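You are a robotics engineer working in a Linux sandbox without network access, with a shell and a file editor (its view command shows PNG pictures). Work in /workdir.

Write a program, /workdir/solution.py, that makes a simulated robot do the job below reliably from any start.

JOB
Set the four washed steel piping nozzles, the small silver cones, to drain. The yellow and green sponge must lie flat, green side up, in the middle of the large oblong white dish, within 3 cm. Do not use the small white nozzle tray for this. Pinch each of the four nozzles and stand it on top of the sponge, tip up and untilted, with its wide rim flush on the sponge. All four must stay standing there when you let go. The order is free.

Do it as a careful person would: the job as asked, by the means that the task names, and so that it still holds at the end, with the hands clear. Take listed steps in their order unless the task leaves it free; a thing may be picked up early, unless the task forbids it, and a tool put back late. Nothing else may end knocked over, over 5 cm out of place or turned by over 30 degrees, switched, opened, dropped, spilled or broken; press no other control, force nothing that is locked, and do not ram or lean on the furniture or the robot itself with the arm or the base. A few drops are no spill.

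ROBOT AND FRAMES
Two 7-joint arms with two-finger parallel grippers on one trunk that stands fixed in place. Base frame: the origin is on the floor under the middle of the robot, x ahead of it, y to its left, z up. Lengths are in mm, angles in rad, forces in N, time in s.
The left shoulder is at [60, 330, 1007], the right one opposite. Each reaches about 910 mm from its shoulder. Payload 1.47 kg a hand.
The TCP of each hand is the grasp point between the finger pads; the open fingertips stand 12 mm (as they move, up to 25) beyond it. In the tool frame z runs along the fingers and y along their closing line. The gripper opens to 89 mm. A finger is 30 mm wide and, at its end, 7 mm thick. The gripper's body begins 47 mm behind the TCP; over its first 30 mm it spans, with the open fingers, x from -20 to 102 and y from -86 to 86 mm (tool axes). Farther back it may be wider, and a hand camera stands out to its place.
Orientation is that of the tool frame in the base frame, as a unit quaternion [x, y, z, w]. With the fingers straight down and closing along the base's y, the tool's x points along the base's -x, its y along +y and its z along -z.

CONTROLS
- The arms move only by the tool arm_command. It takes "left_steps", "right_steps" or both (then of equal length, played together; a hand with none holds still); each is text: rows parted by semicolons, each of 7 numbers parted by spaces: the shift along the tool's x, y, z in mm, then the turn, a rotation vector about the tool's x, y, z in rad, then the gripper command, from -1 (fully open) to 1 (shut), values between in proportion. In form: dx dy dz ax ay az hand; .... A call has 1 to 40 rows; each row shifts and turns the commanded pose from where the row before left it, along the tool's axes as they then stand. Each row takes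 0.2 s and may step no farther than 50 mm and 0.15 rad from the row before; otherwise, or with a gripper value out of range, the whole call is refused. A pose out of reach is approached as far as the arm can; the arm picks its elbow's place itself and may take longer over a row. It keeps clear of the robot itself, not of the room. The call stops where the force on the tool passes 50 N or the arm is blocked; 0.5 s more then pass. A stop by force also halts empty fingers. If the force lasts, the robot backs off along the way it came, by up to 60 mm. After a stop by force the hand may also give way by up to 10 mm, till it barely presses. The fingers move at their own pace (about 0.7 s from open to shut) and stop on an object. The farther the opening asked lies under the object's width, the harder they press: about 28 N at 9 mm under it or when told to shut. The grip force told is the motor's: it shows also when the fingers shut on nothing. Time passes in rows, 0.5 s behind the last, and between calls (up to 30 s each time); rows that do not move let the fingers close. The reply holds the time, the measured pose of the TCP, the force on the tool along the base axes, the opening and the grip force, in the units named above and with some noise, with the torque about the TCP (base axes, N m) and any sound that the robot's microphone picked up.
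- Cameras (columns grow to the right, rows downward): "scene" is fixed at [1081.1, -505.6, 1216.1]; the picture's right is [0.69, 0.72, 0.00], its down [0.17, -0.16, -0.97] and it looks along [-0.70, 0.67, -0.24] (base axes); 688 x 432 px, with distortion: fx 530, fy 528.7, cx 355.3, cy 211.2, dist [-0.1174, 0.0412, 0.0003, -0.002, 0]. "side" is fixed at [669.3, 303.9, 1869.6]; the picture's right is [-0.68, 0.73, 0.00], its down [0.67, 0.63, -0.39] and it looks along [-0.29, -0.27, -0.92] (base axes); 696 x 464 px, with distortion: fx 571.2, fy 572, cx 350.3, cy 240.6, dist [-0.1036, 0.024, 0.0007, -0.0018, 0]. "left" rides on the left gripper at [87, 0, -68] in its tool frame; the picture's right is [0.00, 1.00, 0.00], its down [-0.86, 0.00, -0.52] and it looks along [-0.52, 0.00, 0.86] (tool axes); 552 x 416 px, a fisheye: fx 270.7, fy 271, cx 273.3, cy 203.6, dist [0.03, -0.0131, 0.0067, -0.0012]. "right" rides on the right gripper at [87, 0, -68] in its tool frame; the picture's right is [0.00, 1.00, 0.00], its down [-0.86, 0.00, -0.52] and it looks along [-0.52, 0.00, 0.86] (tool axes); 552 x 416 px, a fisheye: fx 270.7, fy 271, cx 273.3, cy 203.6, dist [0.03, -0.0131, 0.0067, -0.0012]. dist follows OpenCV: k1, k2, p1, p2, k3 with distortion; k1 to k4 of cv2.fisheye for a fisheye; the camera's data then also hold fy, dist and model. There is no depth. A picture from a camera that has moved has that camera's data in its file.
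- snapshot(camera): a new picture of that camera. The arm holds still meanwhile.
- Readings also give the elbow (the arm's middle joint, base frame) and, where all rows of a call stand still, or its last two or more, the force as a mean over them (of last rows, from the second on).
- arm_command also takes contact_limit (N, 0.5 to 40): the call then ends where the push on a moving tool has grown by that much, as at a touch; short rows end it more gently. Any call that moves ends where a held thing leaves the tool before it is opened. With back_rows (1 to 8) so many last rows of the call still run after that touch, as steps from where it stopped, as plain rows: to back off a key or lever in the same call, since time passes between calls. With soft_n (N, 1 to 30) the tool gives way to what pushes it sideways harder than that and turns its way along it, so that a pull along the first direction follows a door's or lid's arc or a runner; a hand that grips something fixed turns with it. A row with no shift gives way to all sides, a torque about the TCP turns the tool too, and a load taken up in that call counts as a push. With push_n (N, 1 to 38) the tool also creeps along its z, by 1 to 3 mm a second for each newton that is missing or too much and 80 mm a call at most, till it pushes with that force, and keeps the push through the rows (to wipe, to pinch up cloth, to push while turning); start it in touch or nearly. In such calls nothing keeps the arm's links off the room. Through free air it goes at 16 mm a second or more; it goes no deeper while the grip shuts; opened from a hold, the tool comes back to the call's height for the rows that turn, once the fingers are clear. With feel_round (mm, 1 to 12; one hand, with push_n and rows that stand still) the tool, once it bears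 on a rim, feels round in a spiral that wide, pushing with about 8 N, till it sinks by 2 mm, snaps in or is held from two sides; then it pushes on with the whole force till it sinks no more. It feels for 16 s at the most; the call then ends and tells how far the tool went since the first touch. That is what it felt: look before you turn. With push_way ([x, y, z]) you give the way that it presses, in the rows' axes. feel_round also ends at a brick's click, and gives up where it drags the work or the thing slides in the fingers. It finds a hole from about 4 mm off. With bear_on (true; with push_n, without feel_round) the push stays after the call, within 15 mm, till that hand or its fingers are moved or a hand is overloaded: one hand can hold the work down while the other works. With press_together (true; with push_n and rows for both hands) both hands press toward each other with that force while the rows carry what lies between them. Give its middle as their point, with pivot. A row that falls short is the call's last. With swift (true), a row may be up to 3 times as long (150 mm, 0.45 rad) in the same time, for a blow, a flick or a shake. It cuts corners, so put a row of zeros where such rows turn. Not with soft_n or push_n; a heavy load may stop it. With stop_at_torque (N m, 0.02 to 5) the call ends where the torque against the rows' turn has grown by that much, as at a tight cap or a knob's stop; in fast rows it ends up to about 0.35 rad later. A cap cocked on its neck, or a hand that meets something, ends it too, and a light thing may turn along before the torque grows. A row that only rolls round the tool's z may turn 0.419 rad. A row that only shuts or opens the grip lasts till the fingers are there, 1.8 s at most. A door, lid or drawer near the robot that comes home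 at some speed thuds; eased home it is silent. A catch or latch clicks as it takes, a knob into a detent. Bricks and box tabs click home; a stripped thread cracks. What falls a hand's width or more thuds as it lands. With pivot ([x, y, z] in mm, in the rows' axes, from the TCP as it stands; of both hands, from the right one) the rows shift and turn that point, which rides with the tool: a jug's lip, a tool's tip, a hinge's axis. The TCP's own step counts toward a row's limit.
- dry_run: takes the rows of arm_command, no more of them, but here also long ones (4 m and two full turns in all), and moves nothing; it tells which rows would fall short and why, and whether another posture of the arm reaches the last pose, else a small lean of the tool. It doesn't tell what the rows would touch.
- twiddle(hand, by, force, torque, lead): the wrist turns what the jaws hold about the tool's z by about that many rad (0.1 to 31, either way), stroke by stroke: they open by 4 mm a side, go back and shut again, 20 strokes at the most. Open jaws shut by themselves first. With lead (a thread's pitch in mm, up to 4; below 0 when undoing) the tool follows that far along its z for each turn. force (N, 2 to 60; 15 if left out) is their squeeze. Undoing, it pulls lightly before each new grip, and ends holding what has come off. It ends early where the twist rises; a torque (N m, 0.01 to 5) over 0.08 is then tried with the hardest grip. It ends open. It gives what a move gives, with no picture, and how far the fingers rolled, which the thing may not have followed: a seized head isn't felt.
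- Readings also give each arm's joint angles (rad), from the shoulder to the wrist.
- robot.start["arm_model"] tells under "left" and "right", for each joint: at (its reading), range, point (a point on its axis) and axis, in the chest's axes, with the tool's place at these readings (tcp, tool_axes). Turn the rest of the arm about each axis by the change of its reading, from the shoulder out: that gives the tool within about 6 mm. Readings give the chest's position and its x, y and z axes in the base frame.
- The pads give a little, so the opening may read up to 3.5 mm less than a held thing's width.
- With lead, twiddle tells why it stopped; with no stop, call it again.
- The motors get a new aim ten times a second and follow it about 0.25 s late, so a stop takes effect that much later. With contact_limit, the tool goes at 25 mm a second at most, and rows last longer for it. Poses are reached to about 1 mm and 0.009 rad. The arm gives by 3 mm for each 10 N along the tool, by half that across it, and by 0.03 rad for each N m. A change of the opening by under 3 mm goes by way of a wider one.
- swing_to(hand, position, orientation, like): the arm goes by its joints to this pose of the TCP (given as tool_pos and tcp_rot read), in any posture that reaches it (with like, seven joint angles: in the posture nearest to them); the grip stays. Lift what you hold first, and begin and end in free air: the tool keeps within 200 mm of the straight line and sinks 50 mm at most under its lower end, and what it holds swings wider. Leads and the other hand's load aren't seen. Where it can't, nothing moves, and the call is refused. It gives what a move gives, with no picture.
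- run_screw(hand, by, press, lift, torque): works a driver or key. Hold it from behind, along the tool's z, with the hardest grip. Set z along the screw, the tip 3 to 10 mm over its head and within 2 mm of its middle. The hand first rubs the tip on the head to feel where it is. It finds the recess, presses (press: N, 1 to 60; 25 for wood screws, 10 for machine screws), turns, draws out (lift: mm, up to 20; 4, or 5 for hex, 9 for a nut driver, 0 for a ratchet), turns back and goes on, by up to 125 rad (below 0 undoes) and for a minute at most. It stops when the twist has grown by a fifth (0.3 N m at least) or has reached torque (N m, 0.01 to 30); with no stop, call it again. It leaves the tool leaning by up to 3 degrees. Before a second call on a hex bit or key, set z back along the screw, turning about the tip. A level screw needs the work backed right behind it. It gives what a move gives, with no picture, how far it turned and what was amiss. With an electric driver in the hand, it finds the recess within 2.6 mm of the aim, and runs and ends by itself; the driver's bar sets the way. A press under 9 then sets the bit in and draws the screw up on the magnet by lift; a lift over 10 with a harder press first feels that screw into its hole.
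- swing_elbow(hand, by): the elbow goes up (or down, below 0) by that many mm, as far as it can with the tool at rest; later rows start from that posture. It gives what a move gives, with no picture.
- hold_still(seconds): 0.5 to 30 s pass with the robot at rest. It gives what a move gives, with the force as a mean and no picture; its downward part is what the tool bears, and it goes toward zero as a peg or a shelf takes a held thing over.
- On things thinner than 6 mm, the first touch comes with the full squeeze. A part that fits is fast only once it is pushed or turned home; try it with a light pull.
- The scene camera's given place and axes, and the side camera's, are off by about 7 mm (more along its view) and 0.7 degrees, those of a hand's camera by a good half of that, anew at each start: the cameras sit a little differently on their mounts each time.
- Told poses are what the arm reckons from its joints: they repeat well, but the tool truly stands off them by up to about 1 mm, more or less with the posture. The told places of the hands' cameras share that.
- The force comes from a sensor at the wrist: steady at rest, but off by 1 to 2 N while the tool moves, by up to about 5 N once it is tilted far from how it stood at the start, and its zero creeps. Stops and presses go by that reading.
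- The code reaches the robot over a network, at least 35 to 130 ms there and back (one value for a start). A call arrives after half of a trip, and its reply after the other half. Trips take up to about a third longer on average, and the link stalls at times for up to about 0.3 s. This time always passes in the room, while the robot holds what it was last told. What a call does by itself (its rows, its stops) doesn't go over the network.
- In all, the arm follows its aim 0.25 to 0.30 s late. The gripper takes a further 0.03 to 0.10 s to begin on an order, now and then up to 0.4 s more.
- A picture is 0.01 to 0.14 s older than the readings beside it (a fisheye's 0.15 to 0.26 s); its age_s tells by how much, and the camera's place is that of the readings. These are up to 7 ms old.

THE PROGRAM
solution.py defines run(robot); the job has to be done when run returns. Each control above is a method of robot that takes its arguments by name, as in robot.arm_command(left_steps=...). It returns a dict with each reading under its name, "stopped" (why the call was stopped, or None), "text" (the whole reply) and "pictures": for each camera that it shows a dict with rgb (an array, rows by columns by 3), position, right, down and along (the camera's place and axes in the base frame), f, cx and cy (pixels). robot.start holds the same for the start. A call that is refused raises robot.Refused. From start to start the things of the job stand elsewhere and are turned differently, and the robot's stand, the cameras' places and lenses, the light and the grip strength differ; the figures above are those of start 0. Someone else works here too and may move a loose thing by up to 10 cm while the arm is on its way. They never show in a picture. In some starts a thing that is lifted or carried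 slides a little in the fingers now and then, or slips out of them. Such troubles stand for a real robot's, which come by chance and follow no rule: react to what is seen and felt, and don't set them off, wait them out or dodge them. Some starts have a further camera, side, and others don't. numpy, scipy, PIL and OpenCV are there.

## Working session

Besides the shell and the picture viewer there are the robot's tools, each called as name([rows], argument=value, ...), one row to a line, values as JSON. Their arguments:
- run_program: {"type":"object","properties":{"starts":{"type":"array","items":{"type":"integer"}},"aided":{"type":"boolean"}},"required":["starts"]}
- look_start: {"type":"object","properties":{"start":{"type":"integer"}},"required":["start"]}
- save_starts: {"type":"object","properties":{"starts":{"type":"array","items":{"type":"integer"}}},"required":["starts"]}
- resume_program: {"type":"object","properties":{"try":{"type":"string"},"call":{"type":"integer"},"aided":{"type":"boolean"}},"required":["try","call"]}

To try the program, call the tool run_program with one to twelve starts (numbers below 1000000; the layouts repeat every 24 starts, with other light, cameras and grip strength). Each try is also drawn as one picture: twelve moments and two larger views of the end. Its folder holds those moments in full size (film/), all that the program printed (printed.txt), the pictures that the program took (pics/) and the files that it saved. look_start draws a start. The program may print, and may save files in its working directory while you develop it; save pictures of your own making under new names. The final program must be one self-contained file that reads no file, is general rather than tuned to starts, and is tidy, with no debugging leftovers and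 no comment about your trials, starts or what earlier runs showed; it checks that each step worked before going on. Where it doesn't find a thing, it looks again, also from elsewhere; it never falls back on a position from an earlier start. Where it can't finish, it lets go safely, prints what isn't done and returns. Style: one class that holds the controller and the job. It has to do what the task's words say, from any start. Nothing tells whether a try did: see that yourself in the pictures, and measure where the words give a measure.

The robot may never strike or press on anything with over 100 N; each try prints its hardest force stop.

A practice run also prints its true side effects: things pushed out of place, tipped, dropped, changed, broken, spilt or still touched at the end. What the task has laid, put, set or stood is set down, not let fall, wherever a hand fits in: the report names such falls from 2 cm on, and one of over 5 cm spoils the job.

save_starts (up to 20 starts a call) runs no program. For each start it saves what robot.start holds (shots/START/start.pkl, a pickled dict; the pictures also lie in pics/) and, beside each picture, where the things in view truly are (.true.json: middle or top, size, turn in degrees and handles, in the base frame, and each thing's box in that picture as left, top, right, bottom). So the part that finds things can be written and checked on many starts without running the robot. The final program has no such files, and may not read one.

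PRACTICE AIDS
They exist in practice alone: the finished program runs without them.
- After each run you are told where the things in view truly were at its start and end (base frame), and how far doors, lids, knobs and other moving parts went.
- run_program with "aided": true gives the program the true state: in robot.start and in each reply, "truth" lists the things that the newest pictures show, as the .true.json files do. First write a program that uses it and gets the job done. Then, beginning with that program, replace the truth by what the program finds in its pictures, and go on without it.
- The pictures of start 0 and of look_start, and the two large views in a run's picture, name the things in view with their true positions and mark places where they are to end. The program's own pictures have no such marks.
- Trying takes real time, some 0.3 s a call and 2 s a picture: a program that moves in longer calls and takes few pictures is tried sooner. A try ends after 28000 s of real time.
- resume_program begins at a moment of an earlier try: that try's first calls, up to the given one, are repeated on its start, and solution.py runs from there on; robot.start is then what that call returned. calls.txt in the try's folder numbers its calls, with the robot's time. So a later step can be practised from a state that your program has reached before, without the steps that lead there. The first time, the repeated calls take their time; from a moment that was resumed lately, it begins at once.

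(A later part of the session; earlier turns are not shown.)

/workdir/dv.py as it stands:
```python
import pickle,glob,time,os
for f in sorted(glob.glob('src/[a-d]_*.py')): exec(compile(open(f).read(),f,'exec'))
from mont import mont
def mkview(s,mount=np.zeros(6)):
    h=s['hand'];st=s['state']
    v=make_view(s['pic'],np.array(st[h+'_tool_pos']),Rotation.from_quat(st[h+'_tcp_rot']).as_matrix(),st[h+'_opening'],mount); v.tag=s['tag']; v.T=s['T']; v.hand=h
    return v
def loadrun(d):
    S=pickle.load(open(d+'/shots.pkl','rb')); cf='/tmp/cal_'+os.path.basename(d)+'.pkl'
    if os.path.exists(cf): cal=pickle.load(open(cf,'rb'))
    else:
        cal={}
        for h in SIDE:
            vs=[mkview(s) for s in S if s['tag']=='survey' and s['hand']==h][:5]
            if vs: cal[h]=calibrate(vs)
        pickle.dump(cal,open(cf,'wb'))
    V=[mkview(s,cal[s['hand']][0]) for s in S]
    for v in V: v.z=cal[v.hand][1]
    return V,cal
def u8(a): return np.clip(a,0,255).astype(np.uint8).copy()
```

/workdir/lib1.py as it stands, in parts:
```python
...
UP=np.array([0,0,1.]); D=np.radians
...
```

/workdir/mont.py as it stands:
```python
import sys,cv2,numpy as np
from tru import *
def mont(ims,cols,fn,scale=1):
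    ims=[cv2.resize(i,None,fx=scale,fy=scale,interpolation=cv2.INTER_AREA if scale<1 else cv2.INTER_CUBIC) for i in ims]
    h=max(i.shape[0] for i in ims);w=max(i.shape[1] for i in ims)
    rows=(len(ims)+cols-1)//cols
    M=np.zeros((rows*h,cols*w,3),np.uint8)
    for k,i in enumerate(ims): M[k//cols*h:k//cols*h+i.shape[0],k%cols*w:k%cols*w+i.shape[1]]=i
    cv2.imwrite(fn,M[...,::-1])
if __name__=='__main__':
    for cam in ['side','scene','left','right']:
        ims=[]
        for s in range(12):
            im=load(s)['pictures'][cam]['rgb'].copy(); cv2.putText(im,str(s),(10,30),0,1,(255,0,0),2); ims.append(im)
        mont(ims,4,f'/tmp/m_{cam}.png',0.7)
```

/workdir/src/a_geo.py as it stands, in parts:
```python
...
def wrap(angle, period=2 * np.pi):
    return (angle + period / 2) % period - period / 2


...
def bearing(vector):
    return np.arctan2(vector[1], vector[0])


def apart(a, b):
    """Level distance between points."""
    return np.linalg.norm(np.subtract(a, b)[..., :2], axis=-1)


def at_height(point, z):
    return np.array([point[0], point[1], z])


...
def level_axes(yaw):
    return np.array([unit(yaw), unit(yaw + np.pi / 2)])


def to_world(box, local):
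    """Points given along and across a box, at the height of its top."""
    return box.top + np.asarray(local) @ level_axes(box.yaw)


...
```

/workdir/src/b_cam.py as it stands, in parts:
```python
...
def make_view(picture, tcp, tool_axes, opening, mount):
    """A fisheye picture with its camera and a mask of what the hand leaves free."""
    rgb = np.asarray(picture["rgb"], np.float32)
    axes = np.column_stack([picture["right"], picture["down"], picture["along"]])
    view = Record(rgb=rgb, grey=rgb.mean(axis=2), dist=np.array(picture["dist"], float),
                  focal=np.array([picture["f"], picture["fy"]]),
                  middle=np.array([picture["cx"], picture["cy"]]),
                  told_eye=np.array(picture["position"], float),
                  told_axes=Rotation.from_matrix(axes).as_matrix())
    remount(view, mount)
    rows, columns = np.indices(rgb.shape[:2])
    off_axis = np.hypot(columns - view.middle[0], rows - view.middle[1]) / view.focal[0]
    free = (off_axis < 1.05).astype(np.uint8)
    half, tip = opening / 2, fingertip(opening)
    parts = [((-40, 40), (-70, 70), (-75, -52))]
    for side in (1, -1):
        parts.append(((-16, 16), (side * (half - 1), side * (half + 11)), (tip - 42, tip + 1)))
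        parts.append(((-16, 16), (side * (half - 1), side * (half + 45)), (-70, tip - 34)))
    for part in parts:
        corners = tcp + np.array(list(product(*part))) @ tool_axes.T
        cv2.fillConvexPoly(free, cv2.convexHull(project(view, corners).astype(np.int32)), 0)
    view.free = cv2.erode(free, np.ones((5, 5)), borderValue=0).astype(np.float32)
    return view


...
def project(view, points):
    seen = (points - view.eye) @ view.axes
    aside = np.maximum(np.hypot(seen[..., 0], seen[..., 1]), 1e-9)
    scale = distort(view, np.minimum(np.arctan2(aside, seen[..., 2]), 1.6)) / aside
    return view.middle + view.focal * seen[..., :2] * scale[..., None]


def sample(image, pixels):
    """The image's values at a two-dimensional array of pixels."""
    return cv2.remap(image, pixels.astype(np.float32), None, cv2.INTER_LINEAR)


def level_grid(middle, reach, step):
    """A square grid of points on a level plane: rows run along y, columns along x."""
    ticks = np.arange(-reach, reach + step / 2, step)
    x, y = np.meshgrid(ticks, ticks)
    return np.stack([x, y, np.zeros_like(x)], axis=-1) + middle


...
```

View /tmp/a.png

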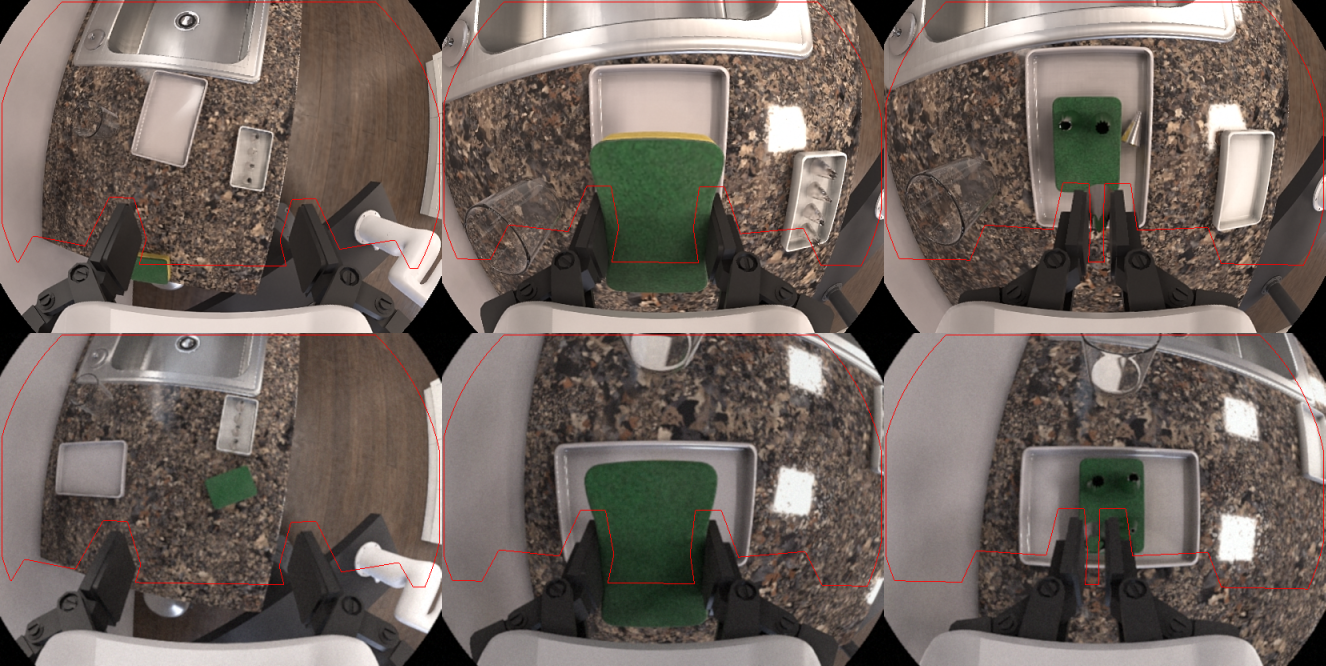

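```bash
cd /workdir; sed -i 's/parts = \[((-40, 40), (-70, 70), (-75, -52))\]/parts = [((-24, 24), (-70, 70), (-75, -48))]/; s/parts.append(((-16, 16), (side \* (half - 1), side \* (half + 45)), (-70, tip - 34)))/parts.append(((-12, 12), (side * (half - 1), side * (half + 35)), (-70, tip - 38)))/; s/np.ones((5, 5)), borderValue=0/np.ones((3, 3)), borderValue=0/' src/b_cam.py
cat > src/c_box.py <<'E'
# ---------------------------------------------------------------- sponge, dish and tray

def greenness(view):
    red, green, blue = np.log(cv2.GaussianBlur(view.rgb, (0, 0), 0.8) + 8).transpose(2, 0, 1)
    return np.minimum(green - red, green - blue)


def shade(view, size):
    """An image in which a box of this kind stands out from what lies around it."""
    return greenness(view) if size is SPONGE else np.log(view.grey + 15)


def outline(size):
    """Points on the straight sides of a box and their outward normals, in its own axes."""
    points, normals = [], []
    for normal in ((1, 0), (0, 1), (-1, 0), (0, -1)):
        out, along = (size.length, size.width) if normal[0] else (size.width, size.length)
        span = along / 2 - size.corner - 2
        for offset in np.linspace(-span, span, int(span / 2)):
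            points.append(np.multiply(normal, out / 2) + np.multiply(normal[::-1], offset))
            normals.append(normal)
    return np.array(points), np.array(normals, float)


def fit_box(views, guess, windows=(9, 5, 3)):
    """Move a box until its silhouette lies on edges; support is the share of it that does."""
    box = Record(size=guess.size, top=guess.top.copy(), yaw=guess.yaw, support=0.0)
    local, local_normals = outline(box.size)
    levers = local[:, 0] * local_normals[:, 1] - local[:, 1] * local_normals[:, 0]
    slopes = np.column_stack([local_normals, levers / 50, np.ones(len(local))])
    wall = 6 if box.size is SPONGE else box.size.height - 3
    images = [shade(view, box.size) for view in views]
    for window in windows:
        offsets = np.arange(-window - 2, window + 2.1, 0.25)
        normals = local_normals @ level_axes(box.yaw)
        rows, shifts, strengths = [], [], []
        for view, image in zip(views, images):
            points = to_world(box, local)
            points[np.sum((view.eye - points) * normals, axis=1) > 0] -= UP * wall
            lines = points[:, None] + normals[:, None] * offsets[:, None]
            seen = sample(view.free, project(view, lines)).min(axis=1) > 0.99
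            profile = np.mean([sample(image, project(view, lines + np.cross(UP, normals)[:, None] * s))
                               for s in (-3, -1, 1, 3)], axis=0)
            fall = (profile[:, :-10] - profile[:, 10:])[seen]
            rows.append(slopes[seen])
            shifts.append(offsets[5:-5][fall.argmax(axis=1)])
            strengths.append(fall.max(axis=1))
        rows, shifts = np.concatenate(rows), np.concatenate(shifts)
        strong = np.concatenate(strengths) > 0.06
        if strong.sum() < len(local) / 3:
            return box
        change = least_squares(lambda c: np.r_[(rows @ c - shifts)[strong], 0.1 * c[:3], c[3]],
                               np.zeros(4), loss="soft_l1", f_scale=0.3).x
        box.top, box.yaw = to_world(box, change[:2]), box.yaw + change[2] / 50
    on_edge = strong & (np.abs(rows @ change - shifts) < 1.3)
    if abs(change[3]) < 3 and np.abs(rows[on_edge, :2]).sum(axis=0).min() >= 5:
        box.support = on_edge.mean()
    return box


def sponge_guesses(view, z):
    step = 1.5
    grid = level_grid(at_height(view.eye, z), 1.3 * (view.eye[2] - z), step)
    green = sample(greenness(view) * view.free, project(view, grid)) > 0.18
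    green = cv2.morphologyEx(green.astype(np.uint8), cv2.MORPH_OPEN, np.ones((5, 5)))
    for contour in cv2.findContours(green, cv2.RETR_EXTERNAL, cv2.CHAIN_APPROX_SIMPLE)[0]:
        if 0.6 < cv2.contourArea(contour) * step ** 2 / (SPONGE.length * SPONGE.width) < 1.6:
            (x, y), (a, b), angle = cv2.minAreaRect(contour)
            yield Record(size=SPONGE, top=grid[0, 0] + [x * step, y * step, 0],
                         yaw=angle * DEG + (a < b) * np.pi / 2)


def white_guesses(view, z, size):
    """The few rectangles of this size that are most clearly brighter than their surroundings."""
    step = 3
    grid = level_grid(at_height(view.eye, z), 1.2 * (view.eye[2] - z) + 30, step)
    pixels = project(view, grid)
    light = sample(cv2.GaussianBlur(shade(view, size), (0, 0), 1), pixels)
    light = cv2.morphologyEx(light, cv2.MORPH_OPEN, np.ones((2, 2)))
    layers = np.dstack([light, sample(view.free, pixels)])
    half = np.round(np.array([size.width, size.length]) / 2 / step).astype(int)
    middle = (len(grid) - 1) / 2
    found = []
    for degrees in range(0, 180, 3):
        turn = cv2.getRotationMatrix2D((middle, middle), degrees, 1)
        turned, free = cv2.warpAffine(layers, turn, light.shape).transpose(2, 0, 1)
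        score = 0
        for axis, sign in product((0, 1), (1, -1)):
            fall = np.roll(turned, sign, axis) - np.roll(turned, -sign, axis)
            fall = np.clip(fall, -0.3, 0.3) * np.roll(free, 2, axis) * np.roll(free, -2, axis)
            fall = ndimage.uniform_filter1d(fall, 2 * half[1 - axis] - 3, 1 - axis)
            score = score + np.roll(fall, -sign * half[axis], axis)
        row, column = np.unravel_index(score.argmax(), score.shape)
        offset = (np.array([column, row]) - middle) * step @ level_axes(degrees * DEG)
        found.append(Record(size=size, top=grid.mean(axis=(0, 1)) + offset, yaw=degrees * DEG,
                            score=score.max()))
    return distinct(found, 30)[:2]


def distinct(things, spacing):
    """The things, best first, without those that a better one stands close to."""
    kept = []
    for thing in sorted(things, key=lambda t: -t.score):
        if all(apart(thing.top, other.top) > spacing for other in kept):
            kept.append(thing)
    return kept


def find_box(views, size, z):
    """The sponge, dish or tray with its top at the height z, or None."""
    fits = []
    for view in views:
        guesses = sponge_guesses(view, z) if size is SPONGE else white_guesses(view, z, size)
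        fits += [fit_box(views, guess) for guess in guesses]
    best = max(fits, key=lambda box: box.support, default=None)
    return best if best and best.support > 0.55 else None


E
cat > t_box.py <<'E'
from dv import *
import sys
def tbox(T,size):
    if size is SPONGE:
        t=T['sponge']; c=np.array(t['corners'])[:,:2]; e=max([c[1]-c[0],c[2]-c[1]],key=np.linalg.norm)
        return Record(size=size,top=np.array([*t['centre'][:2],t['top_z']]),yaw=bearing(e))
    if size is DISH: t=T['coaster tray']; return Record(size=size,top=np.array(t['top'])+UP*16,yaw=t['yaw']*DEG)
    t=T['nozzle tray']; return Record(size=size,top=np.array(t['centre'])+UP*10,yaw=t['yaw']*DEG)
def err(b,t):
    if b is None: return 'NONE'
    return '%.1f,%.1f %.1fd s%.2f'%(*(b.top-t.top)[:2],wrap(b.yaw-t.yaw,np.pi)/DEG,b.support)
if __name__=='__main__':
  for d in sorted(glob.glob(sys.argv[1])):
    V,cal=loadrun(d); print(d)
    for h in cal:
        vs=[v for v in V if v.tag=='survey' and v.hand==h]; t=time.time()
        print('  survey',[err(find_box(vs,s,vs[0].z+s.height),tbox(vs[0].T,s)) for s in (SPONGE,DISH,TRAY)],round(time.time()-t,1))
    for tags,s in [(['dish'],DISH),(['dishheld','dishheld2'],DISH),(['sponge','spongehover'],SPONGE),(['nozheld','nozheld2'],SPONGE),(['tray','nozhover'],TRAY)]:
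        print('  ',tags[0],[err(find_box([v],s,v.z+tbox(v.T,s).top[2]-910),tbox(v.T,s)) for v in V if v.tag in tags][-4:])
E
python3 t_box.py 'runs/005*'
```

```text
runs/005_start0
  survey ['-0.1,-1.7 -0.1d s0.93', '0.9,-1.9 0.1d s0.85', '0.6,-2.0 0.3d s0.95'] 3.5
   dish ['0.2,-2.0 0.1d s1.00', '0.3,-2.2 0.0d s1.00', '-0.1,-2.3 0.0d s1.00', '0.1,-2.1 0.1d s1.00']
   dishheld ['-0.1,-1.6 0.1d s0.75', '-0.4,-2.0 0.2d s1.00']
   sponge ['0.1,-2.3 0.7d s1.00', '1.0,-2.0 0.4d s1.00']
   nozheld ['NONE', '-0.8,-1.4 -0.4d s1.00', '-0.3,-1.7 -0.5d s0.92', '-0.4,-1.9 -0.1d s0.95']
   tray ['0.1,-1.3 0.2d s1.00', '-0.4,-1.4 0.0d s1.00', '0.5,-1.2 0.1d s1.00', 'NONE']
runs/005_start1
  survey ['-0.7,0.2 0.1d s0.93', '-0.1,0.3 0.2d s0.93', '1.8,228.9 49.2d s0.64'] 3.4
  survey ['-0.1,0.2 0.0d s0.89', '0.7,0.2 0.2d s0.97', '0.8,-1.4 0.0d s0.98'] 3.6
   dish ['0.4,-0.4 0.1d s0.99', '0.1,-0.5 0.1d s0.99', '0.1,-0.5 0.1d s0.99', '0.1,-0.5 0.1d s0.99']
   dishheld ['-0.1,-0.3 0.3d s0.70', '-0.3,-0.9 0.2d s1.00']
   sponge ['0.3,0.2 -0.0d s1.00', '0.1,-0.2 -0.2d s1.00']
   nozheld ['NONE', 'NONE']
   tray ['-0.2,-0.9 0.0d s1.00', 'NONE', '0.1,-1.0 0.1d s0.95', 'NONE']
runs/005_start20
  survey ['0.8,0.9 -0.1d s0.77', '-7.1,14.9 0.7d s0.73', '1.0,-0.6 0.0d s0.90'] 3.4
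  survey ['0.4,2.3 -0.5d s0.88', '2.1,2.1 0.8d s0.72', '1.1,0.8 -0.0d s0.97'] 3.5
   dish ['-6.9,13.3 0.4d s0.75', '-8.1,14.8 0.4d s0.67', '-6.8,12.9 0.5d s0.78', 'NONE']
   dishheld ['NONE', 'NONE']
   sponge ['1.0,0.9 -0.3d s1.00', '1.0,0.6 -0.3d s1.00']
   nozheld ['1.2,0.9 0.3d s0.95', '0.7,0.6 0.2d s1.00', 'NONE', '0.5,1.0 0.1d s1.00']
   tray ['0.7,-0.0 0.1d s1.00', '200.4,21.1 75.8d s0.61', '0.7,0.8 0.0d s1.00', '145.9,110.0 76.5d s0.67']
runs/005_start6
  survey ['-0.8,0.1 0.2d s0.86', '0.0,1.4 0.1d s0.86', '-0.2,0.6 0.2d s0.83'] 3.5
   dish ['-1.2,0.6 0.1d s0.99', '-1.3,0.3 0.1d s0.99', '-1.0,0.7 0.1d s0.99', '-1.4,0.3 0.1d s0.99']
   dishheld ['-1.4,0.3 0.1d s0.83', '-1.7,0.5 0.2d s0.92']
   sponge ['-1.2,0.4 0.1d s1.00', '-1.5,0.3 0.2d s1.00']
   nozheld ['-1.4,0.0 -0.3d s0.95', '-1.7,0.3 -0.0d s1.00', 'NONE', '-1.8,-0.1 0.2d s1.00']
   tray ['-0.9,1.2 0.1d s1.00', 'NONE', '-0.9,0.2 0.0d s1.00', 'NONE']
```

```bash
cd /workdir && ls && ls src runs && cat src/a_geo.py src/b_cam.py
```

```text
aided1.py
base.py
dv.py
kin.py
lib1.py
mont.py
pics
runs
shots
solution.py
src
start0
t_box.py
tail1.py
tru.py
runs:
003_start4
004_start4
005_start0
005_start1
005_start20
005_start6
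006_start12
007_start12
007_start20
008_start1
008_start6
009_start0
009_start4
009_start6

src:
a_geo.py
b_cam.py
c_box.py
"""Lay the sponge in the large dish and stand the four piping nozzles on it.

Lengths are in mm and angles in rad, in the robot's base frame. A tool attitude is a
heading (where the camera's side of the hand faces) and a lean of the fingers that way.
"""
from itertools import combinations, product
from types import SimpleNamespace as Record

import cv2
import numpy as np
from scipy import ndimage
from scipy.optimize import least_squares
from scipy.spatial.transform import Rotation

UP = np.array([0.0, 0.0, 1.0])
DEG = np.pi / 180
SIDE = {"left": 1, "right": -1}

# The things: length, width, height and corner radius.
SPONGE = Record(length=90, width=60, height=32, corner=7)
DISH = Record(length=200, width=130, height=20, corner=9)
TRAY = Record(length=130, width=75, height=20, corner=9)
FLOOR = 4  # thickness of the dish's and the tray's floor
NOZZLES = 4
NOZZLE_HEIGHT = 34
NOZZLE_RADIUS = 10.5
NOZZLE_TAPER = 0.21  # radius lost for each mm of height

# The hand.
OPEN = 89
FINGERTIP = 25  # how far nearly shut fingers reach beyond the TCP
PAD_HALF = 15


# ---------------------------------------------------------------- geometry

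def wrap(angle, period=2 * np.pi):
    return (angle + period / 2) % period - period / 2


def unit(angle):
    return np.array([np.cos(angle), np.sin(angle), 0.0])


def bearing(vector):
    return np.arctan2(vector[1], vector[0])


def apart(a, b):
    """Level distance between points."""
    return np.linalg.norm(np.subtract(a, b)[..., :2], axis=-1)


def at_height(point, z):
    return np.array([point[0], point[1], z])


def attitude(heading, lean):
    """The tool's axes, as columns."""
    ahead = unit(heading)
    return np.column_stack([np.cos(lean) * ahead + np.sin(lean) * UP,
                            unit(heading - np.pi / 2),
                            np.sin(lean) * ahead - np.cos(lean) * UP])


def level_axes(yaw):
    return np.array([unit(yaw), unit(yaw + np.pi / 2)])


def to_world(box, local):
    """Points given along and across a box, at the height of its top."""
    return box.top + np.asarray(local) @ level_axes(box.yaw)


def to_local(box, points):
    return (points - box.top) @ level_axes(box.yaw).T


def outside(box, points):
    """Level distance of points from a box's outline, below 0 within it."""
    size = box.size
    over = np.abs(to_local(box, points)) - [size.length / 2, size.width / 2] + size.corner
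    return (np.linalg.norm(np.maximum(over, 0), axis=-1)
            + np.minimum(over.max(axis=-1), 0) - size.corner)


def fingertip(opening):
    """How far the fingers reach beyond the TCP: they swing on 55 mm links."""
    return np.sqrt(55 ** 2 - (opening / 2 - 9) ** 2) - 30


# ---------------------------------------------------------------- hand camera

def remount(view, mount):
    """Set a view's camera pose from the told one and the mount's error (shift, turn)."""
    view.eye = view.told_eye + view.told_axes @ mount[:3]
    view.axes = view.told_axes @ Rotation.from_rotvec(mount[3:]).as_matrix()


def make_view(picture, tcp, tool_axes, opening, mount):
    """A fisheye picture with its camera and a mask of what the hand leaves free."""
    rgb = np.asarray(picture["rgb"], np.float32)
    axes = np.column_stack([picture["right"], picture["down"], picture["along"]])
    view = Record(rgb=rgb, grey=rgb.mean(axis=2), dist=np.array(picture["dist"], float),
                  focal=np.array([picture["f"], picture["fy"]]),
                  middle=np.array([picture["cx"], picture["cy"]]),
                  told_eye=np.array(picture["position"], float),
                  told_axes=Rotation.from_matrix(axes).as_matrix())
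    remount(view, mount)
    rows, columns = np.indices(rgb.shape[:2])
    off_axis = np.hypot(columns - view.middle[0], rows - view.middle[1]) / view.focal[0]
    free = (off_axis < 1.05).astype(np.uint8)
    half, tip = opening / 2, fingertip(opening)
    parts = [((-24, 24), (-70, 70), (-75, -48))]
    for side in (1, -1):
        parts.append(((-16, 16), (side * (half - 1), side * (half + 11)), (tip - 42, tip + 1)))
        parts.append(((-12, 12), (side * (half - 1), side * (half + 35)), (-70, tip - 38)))
    for part in parts:
        corners = tcp + np.array(list(product(*part))) @ tool_axes.T
        cv2.fillConvexPoly(free, cv2.convexHull(project(view, corners).astype(np.int32)), 0)
    view.free = cv2.erode(free, np.ones((3, 3)), borderValue=0).astype(np.float32)
    return view


def distort(view, angle):
    return angle * (1 + angle ** 2 * np.polyval(view.dist[::-1], angle ** 2))


def project(view, points):
    seen = (points - view.eye) @ view.axes
    aside = np.maximum(np.hypot(seen[..., 0], seen[..., 1]), 1e-9)
    scale = distort(view, np.minimum(np.arctan2(aside, seen[..., 2]), 1.6)) / aside
    return view.middle + view.focal * seen[..., :2] * scale[..., None]


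def sample(image, pixels):
    """The image's values at a two-dimensional array of pixels."""
    return cv2.remap(image, pixels.astype(np.float32), None, cv2.INTER_LINEAR)


def level_grid(middle, reach, step):
    """A square grid of points on a level plane: rows run along y, columns along x."""
    ticks = np.arange(-reach, reach + step / 2, step)
    x, y = np.meshgrid(ticks, ticks)
    return np.stack([x, y, np.zeros_like(x)], axis=-1) + middle


def cast(eye, points, z):
    """Where the rays from the eye through the points meet the level z."""
    rays = points - eye
    return eye + rays * ((z - eye[2]) / rays[..., 2:])


def landmarks(view):
    """SIFT features of the view, redrawn as if looking straight down: camera rays, descriptors."""
    depth, reach = 300, 380
    grid = level_grid(view.eye - UP * depth, reach, 1)
    pixels = project(view, grid)
    free = cv2.erode((sample(view.free, pixels) > 0.99).astype(np.uint8), np.ones((9, 9)))
    grey = sample(view.grey, pixels)
    grey = np.clip(grey * 110 / np.median(grey[free > 0]), 0, 255).astype(np.uint8)
    keys, descriptors = cv2.SIFT_create(3000, enable_precise_upscale=True).detectAndCompute(grey, free)
    rays = np.array([(key.pt[0] - reach, key.pt[1] - reach, -depth) for key in keys])
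    return rays.reshape(-1, 3) @ view.axes, descriptors


def calibrate(views):
    """The mount error and counter height that make the counter's grain agree in all views."""
    marks = [landmarks(view) for view in views]
    pairs = []
    for (a, (rays_a, desc_a)), (b, (rays_b, desc_b)) in combinations(zip(views, marks), 2):
        if min(len(rays_a), len(rays_b)) < 2:
            continue
        good = [best for best, second in cv2.BFMatcher().knnMatch(desc_a, desc_b, k=2)
                if best.distance < 0.7 * second.distance]
        pairs.append((a, rays_a[[m.queryIdx for m in good]], b, rays_b[[m.trainIdx for m in good]]))
    if not pairs:
        return None

    def gaps(guess):
        for view in views:
            remount(view, guess[:6])
        return np.concatenate([(cast(a.eye, a.eye + rays_a @ a.axes.T, guess[6])
                                - cast(b.eye, b.eye + rays_b @ b.axes.T, guess[6]))[:, :2]
                               for a, rays_a, b, rays_b in pairs])

    def agreeing(guess, within):
        return np.linalg.norm(gaps(guess), axis=1) < within

    heights = np.arange(500, min(view.eye[2] for view in views) - 100, 5)
    guess = max((np.r_[np.zeros(6), z] for z in heights), key=lambda g: agreeing(g, 12).sum())
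    likely = np.array([4, 4, 4, 0.007, 0.007, 0.007])
    for within in (20, 4, 2):
        kept = agreeing(guess, within)
        if kept.sum() < 60:
            return None
        guess = least_squares(lambda g: np.r_[gaps(g)[kept].ravel(), 3 * g[:6] / likely], guess,
                              loss="soft_l1", x_scale=np.r_[likely, 4]).x
    for view in views:
        remount(view, guess[:6])
    return guess[:6], guess[6]
```

```bash
cd /workdir && cat src/c_box.py && cat dv.py t_box.py tru.py mont.py
```

```text
# ---------------------------------------------------------------- sponge, dish and tray

def greenness(view):
    red, green, blue = np.log(cv2.GaussianBlur(view.rgb, (0, 0), 0.8) + 8).transpose(2, 0, 1)
    return np.minimum(green - red, green - blue)


def shade(view, size):
    """An image in which a box of this kind stands out from what lies around it."""
    return greenness(view) if size is SPONGE else np.log(view.grey + 15)


def outline(size):
    """Points on the straight sides of a box and their outward normals, in its own axes."""
    points, normals = [], []
    for normal in ((1, 0), (0, 1), (-1, 0), (0, -1)):
        out, along = (size.length, size.width) if normal[0] else (size.width, size.length)
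        span = along / 2 - size.corner - 2
        for offset in np.linspace(-span, span, int(span / 2)):
            points.append(np.multiply(normal, out / 2) + np.multiply(normal[::-1], offset))
            normals.append(normal)
    return np.array(points), np.array(normals, float)


def fit_box(views, guess, windows=(9, 5, 3)):
    """Move a box until its silhouette lies on edges; support is the share of it that does."""
    box = Record(size=guess.size, top=guess.top.copy(), yaw=guess.yaw, support=0.0)
    local, local_normals = outline(box.size)
    levers = local[:, 0] * local_normals[:, 1] - local[:, 1] * local_normals[:, 0]
    slopes = np.column_stack([local_normals, levers / 50, np.ones(len(local))])
    wall = 6 if box.size is SPONGE else box.size.height - 3
    images = [shade(view, box.size) for view in views]
    for window in windows:
        offsets = np.arange(-window - 2, window + 2.1, 0.25)
        normals = local_normals @ level_axes(box.yaw)
        rows, shifts, strengths = [], [], []
        for view, image in zip(views, images):
            points = to_world(box, local)
            points[np.sum((view.eye - points) * normals, axis=1) > 0] -= UP * wall
            lines = points[:, None] + normals[:, None] * offsets[:, None]
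            seen = sample(view.free, project(view, lines)).min(axis=1) > 0.99
            profile = np.mean([sample(image, project(view, lines + np.cross(UP, normals)[:, None] * s))
                               for s in (-3, -1, 1, 3)], axis=0)
            fall = (profile[:, :-10] - profile[:, 10:])[seen]
            rows.append(slopes[seen])
            shifts.append(offsets[5:-5][fall.argmax(axis=1)])
            strengths.append(fall.max(axis=1))
        rows, shifts = np.concatenate(rows), np.concatenate(shifts)
        strong = np.concatenate(strengths) > 0.06
        if strong.sum() < len(local) / 3:
            return box
        change = least_squares(lambda c: np.r_[(rows @ c - shifts)[strong], 0.1 * c[:3], c[3]],
                               np.zeros(4), loss="soft_l1", f_scale=0.3).x
        box.top, box.yaw = to_world(box, change[:2]), box.yaw + change[2] / 50
    on_edge = strong & (np.abs(rows @ change - shifts) < 1.3)
    if abs(change[3]) < 3 and np.abs(rows[on_edge, :2]).sum(axis=0).min() >= 5:
        box.support = on_edge.mean()
    return box


def sponge_guesses(view, z):
    step = 1.5
    grid = level_grid(at_height(view.eye, z), 1.3 * (view.eye[2] - z), step)
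    green = sample(greenness(view) * view.free, project(view, grid)) > 0.18
    green = cv2.morphologyEx(green.astype(np.uint8), cv2.MORPH_OPEN, np.ones((5, 5)))
    for contour in cv2.findContours(green, cv2.RETR_EXTERNAL, cv2.CHAIN_APPROX_SIMPLE)[0]:
        if 0.6 < cv2.contourArea(contour) * step ** 2 / (SPONGE.length * SPONGE.width) < 1.6:
            (x, y), (a, b), angle = cv2.minAreaRect(contour)
            yield Record(size=SPONGE, top=grid[0, 0] + [x * step, y * step, 0],
                         yaw=angle * DEG + (a < b) * np.pi / 2)


def white_guesses(view, z, size):
    """The few rectangles of this size that are most clearly brighter than their surroundings."""
    step = 3
    grid = level_grid(at_height(view.eye, z), 1.2 * (view.eye[2] - z) + 30, step)
    pixels = project(view, grid)
    light = sample(cv2.GaussianBlur(shade(view, size), (0, 0), 1), pixels)
    light = cv2.morphologyEx(light, cv2.MORPH_OPEN, np.ones((2, 2)))
    layers = np.dstack([light, sample(view.free, pixels)])
    half = np.round(np.array([size.width, size.length]) / 2 / step).astype(int)
    middle = (len(grid) - 1) / 2
    found = []
    for degrees in range(0, 180, 3):
        turn = cv2.getRotationMatrix2D((middle, middle), degrees, 1)
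        turned, free = cv2.warpAffine(layers, turn, light.shape).transpose(2, 0, 1)
        score = 0
        for axis, sign in product((0, 1), (1, -1)):
            fall = np.roll(turned, sign, axis) - np.roll(turned, -sign, axis)
            fall = np.clip(fall, -0.3, 0.3) * np.roll(free, 2, axis) * np.roll(free, -2, axis)
            fall = ndimage.uniform_filter1d(fall, 2 * half[1 - axis] - 3, 1 - axis)
            score = score + np.roll(fall, -sign * half[axis], axis)
        row, column = np.unravel_index(score.argmax(), score.shape)
        offset = (np.array([column, row]) - middle) * step @ level_axes(degrees * DEG)
        found.append(Record(size=size, top=grid.mean(axis=(0, 1)) + offset, yaw=degrees * DEG,
                            score=score.max()))
    return distinct(found, 30)[:2]


def distinct(things, spacing):
    """The things, best first, without those that a better one stands close to."""
    kept = []
    for thing in sorted(things, key=lambda t: -t.score):
        if all(apart(thing.top, other.top) > spacing for other in kept):
            kept.append(thing)
    return kept


def find_box(views, size, z):
    """The sponge, dish or tray with its top at the height z, or None."""
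    fits = []
    for view in views:
        guesses = sponge_guesses(view, z) if size is SPONGE else white_guesses(view, z, size)
        fits += [fit_box(views, guess) for guess in guesses]
    best = max(fits, key=lambda box: box.support, default=None)
    return best if best and best.support > 0.55 else None


import pickle,glob,time,os
for f in sorted(glob.glob('src/[a-d]_*.py')): exec(compile(open(f).read(),f,'exec'))
from mont import mont
def mkview(s,mount=np.zeros(6)):
    h=s['hand'];st=s['state']
    v=make_view(s['pic'],np.array(st[h+'_tool_pos']),Rotation.from_quat(st[h+'_tcp_rot']).as_matrix(),st[h+'_opening'],mount); v.tag=s['tag']; v.T=s['T']; v.hand=h
    return v
def loadrun(d):
    S=pickle.load(open(d+'/shots.pkl','rb')); cf='/tmp/cal_'+os.path.basename(d)+'.pkl'
    if os.path.exists(cf): cal=pickle.load(open(cf,'rb'))
    else:
        cal={}
        for h in SIDE:
            vs=[mkview(s) for s in S if s['tag']=='survey' and s['hand']==h][:5]
            if vs: cal[h]=calibrate(vs)
        pickle.dump(cal,open(cf,'wb'))
    V=[mkview(s,cal[s['hand']][0]) for s in S]
    for v in V: v.z=cal[v.hand][1]
    return V,cal
def u8(a): return np.clip(a,0,255).astype(np.uint8).copy()
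from dv import *
import sys
def tbox(T,size):
    if size is SPONGE:
        t=T['sponge']; c=np.array(t['corners'])[:,:2]; e=max([c[1]-c[0],c[2]-c[1]],key=np.linalg.norm)
        return Record(size=size,top=np.array([*t['centre'][:2],t['top_z']]),yaw=bearing(e))
    if size is DISH: t=T['coaster tray']; return Record(size=size,top=np.array(t['top'])+UP*16,yaw=t['yaw']*DEG)
    t=T['nozzle tray']; return Record(size=size,top=np.array(t['centre'])+UP*10,yaw=t['yaw']*DEG)
def err(b,t):
    if b is None: return 'NONE'
    return '%.1f,%.1f %.1fd s%.2f'%(*(b.top-t.top)[:2],wrap(b.yaw-t.yaw,np.pi)/DEG,b.support)
if __name__=='__main__':
  for d in sorted(glob.glob(sys.argv[1])):
    V,cal=loadrun(d); print(d)
    for h in cal:
        vs=[v for v in V if v.tag=='survey' and v.hand==h]; t=time.time()
        print('  survey',[err(find_box(vs,s,vs[0].z+s.height),tbox(vs[0].T,s)) for s in (SPONGE,DISH,TRAY)],round(time.time()-t,1))
    for tags,s in [(['dish'],DISH),(['dishheld','dishheld2'],DISH),(['sponge','spongehover'],SPONGE),(['nozheld','nozheld2'],SPONGE),(['tray','nozhover'],TRAY)]:
        print('  ',tags[0],[err(find_box([v],s,v.z+tbox(v.T,s).top[2]-910),tbox(v.T,s)) for v in V if v.tag in tags][-4:])
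import pickle,json,glob,numpy as np
def truth(s):
    T={}
    for f in glob.glob(f'shots/{s}/pics/*.true.json'):
        for t in json.load(open(f))['things']: T[t['name']]=t
    return T
def load(s): return pickle.load(open(f'shots/{s}/start.pkl','rb'))
if __name__=='__main__':
  for s in range(40):
    d=load(s);T=truth(s)
    print(s,list(d['pictures']),d['left_tool_pos'],d['right_tool_pos'],d['chest position'],d['left_tcp_rot'],d['right_tcp_rot'],[p['rgb'].shape[:2] for p in d['pictures'].values()])
    for n,t in T.items(): print('    ',{k:v for k,v in t.items() if k!='box'})
import sys,cv2,numpy as np
from tru import *
def mont(ims,cols,fn,scale=1):
    ims=[cv2.resize(i,None,fx=scale,fy=scale,interpolation=cv2.INTER_AREA if scale<1 else cv2.INTER_CUBIC) for i in ims]
    h=max(i.shape[0] for i in ims);w=max(i.shape[1] for i in ims)
    rows=(len(ims)+cols-1)//cols
    M=np.zeros((rows*h,cols*w,3),np.uint8)
    for k,i in enumerate(ims): M[k//cols*h:k//cols*h+i.shape[0],k%cols*w:k%cols*w+i.shape[1]]=i
    cv2.imwrite(fn,M[...,::-1])
if __name__=='__main__':
    for cam in ['side','scene','left','right']:
        ims=[]
        for s in range(12):
            im=load(s)['pictures'][cam]['rgb'].copy(); cv2.putText(im,str(s),(10,30),0,1,(255,0,0),2); ims.append(im)
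        mont(ims,4,f'/tmp/m_{cam}.png',0.7)
```

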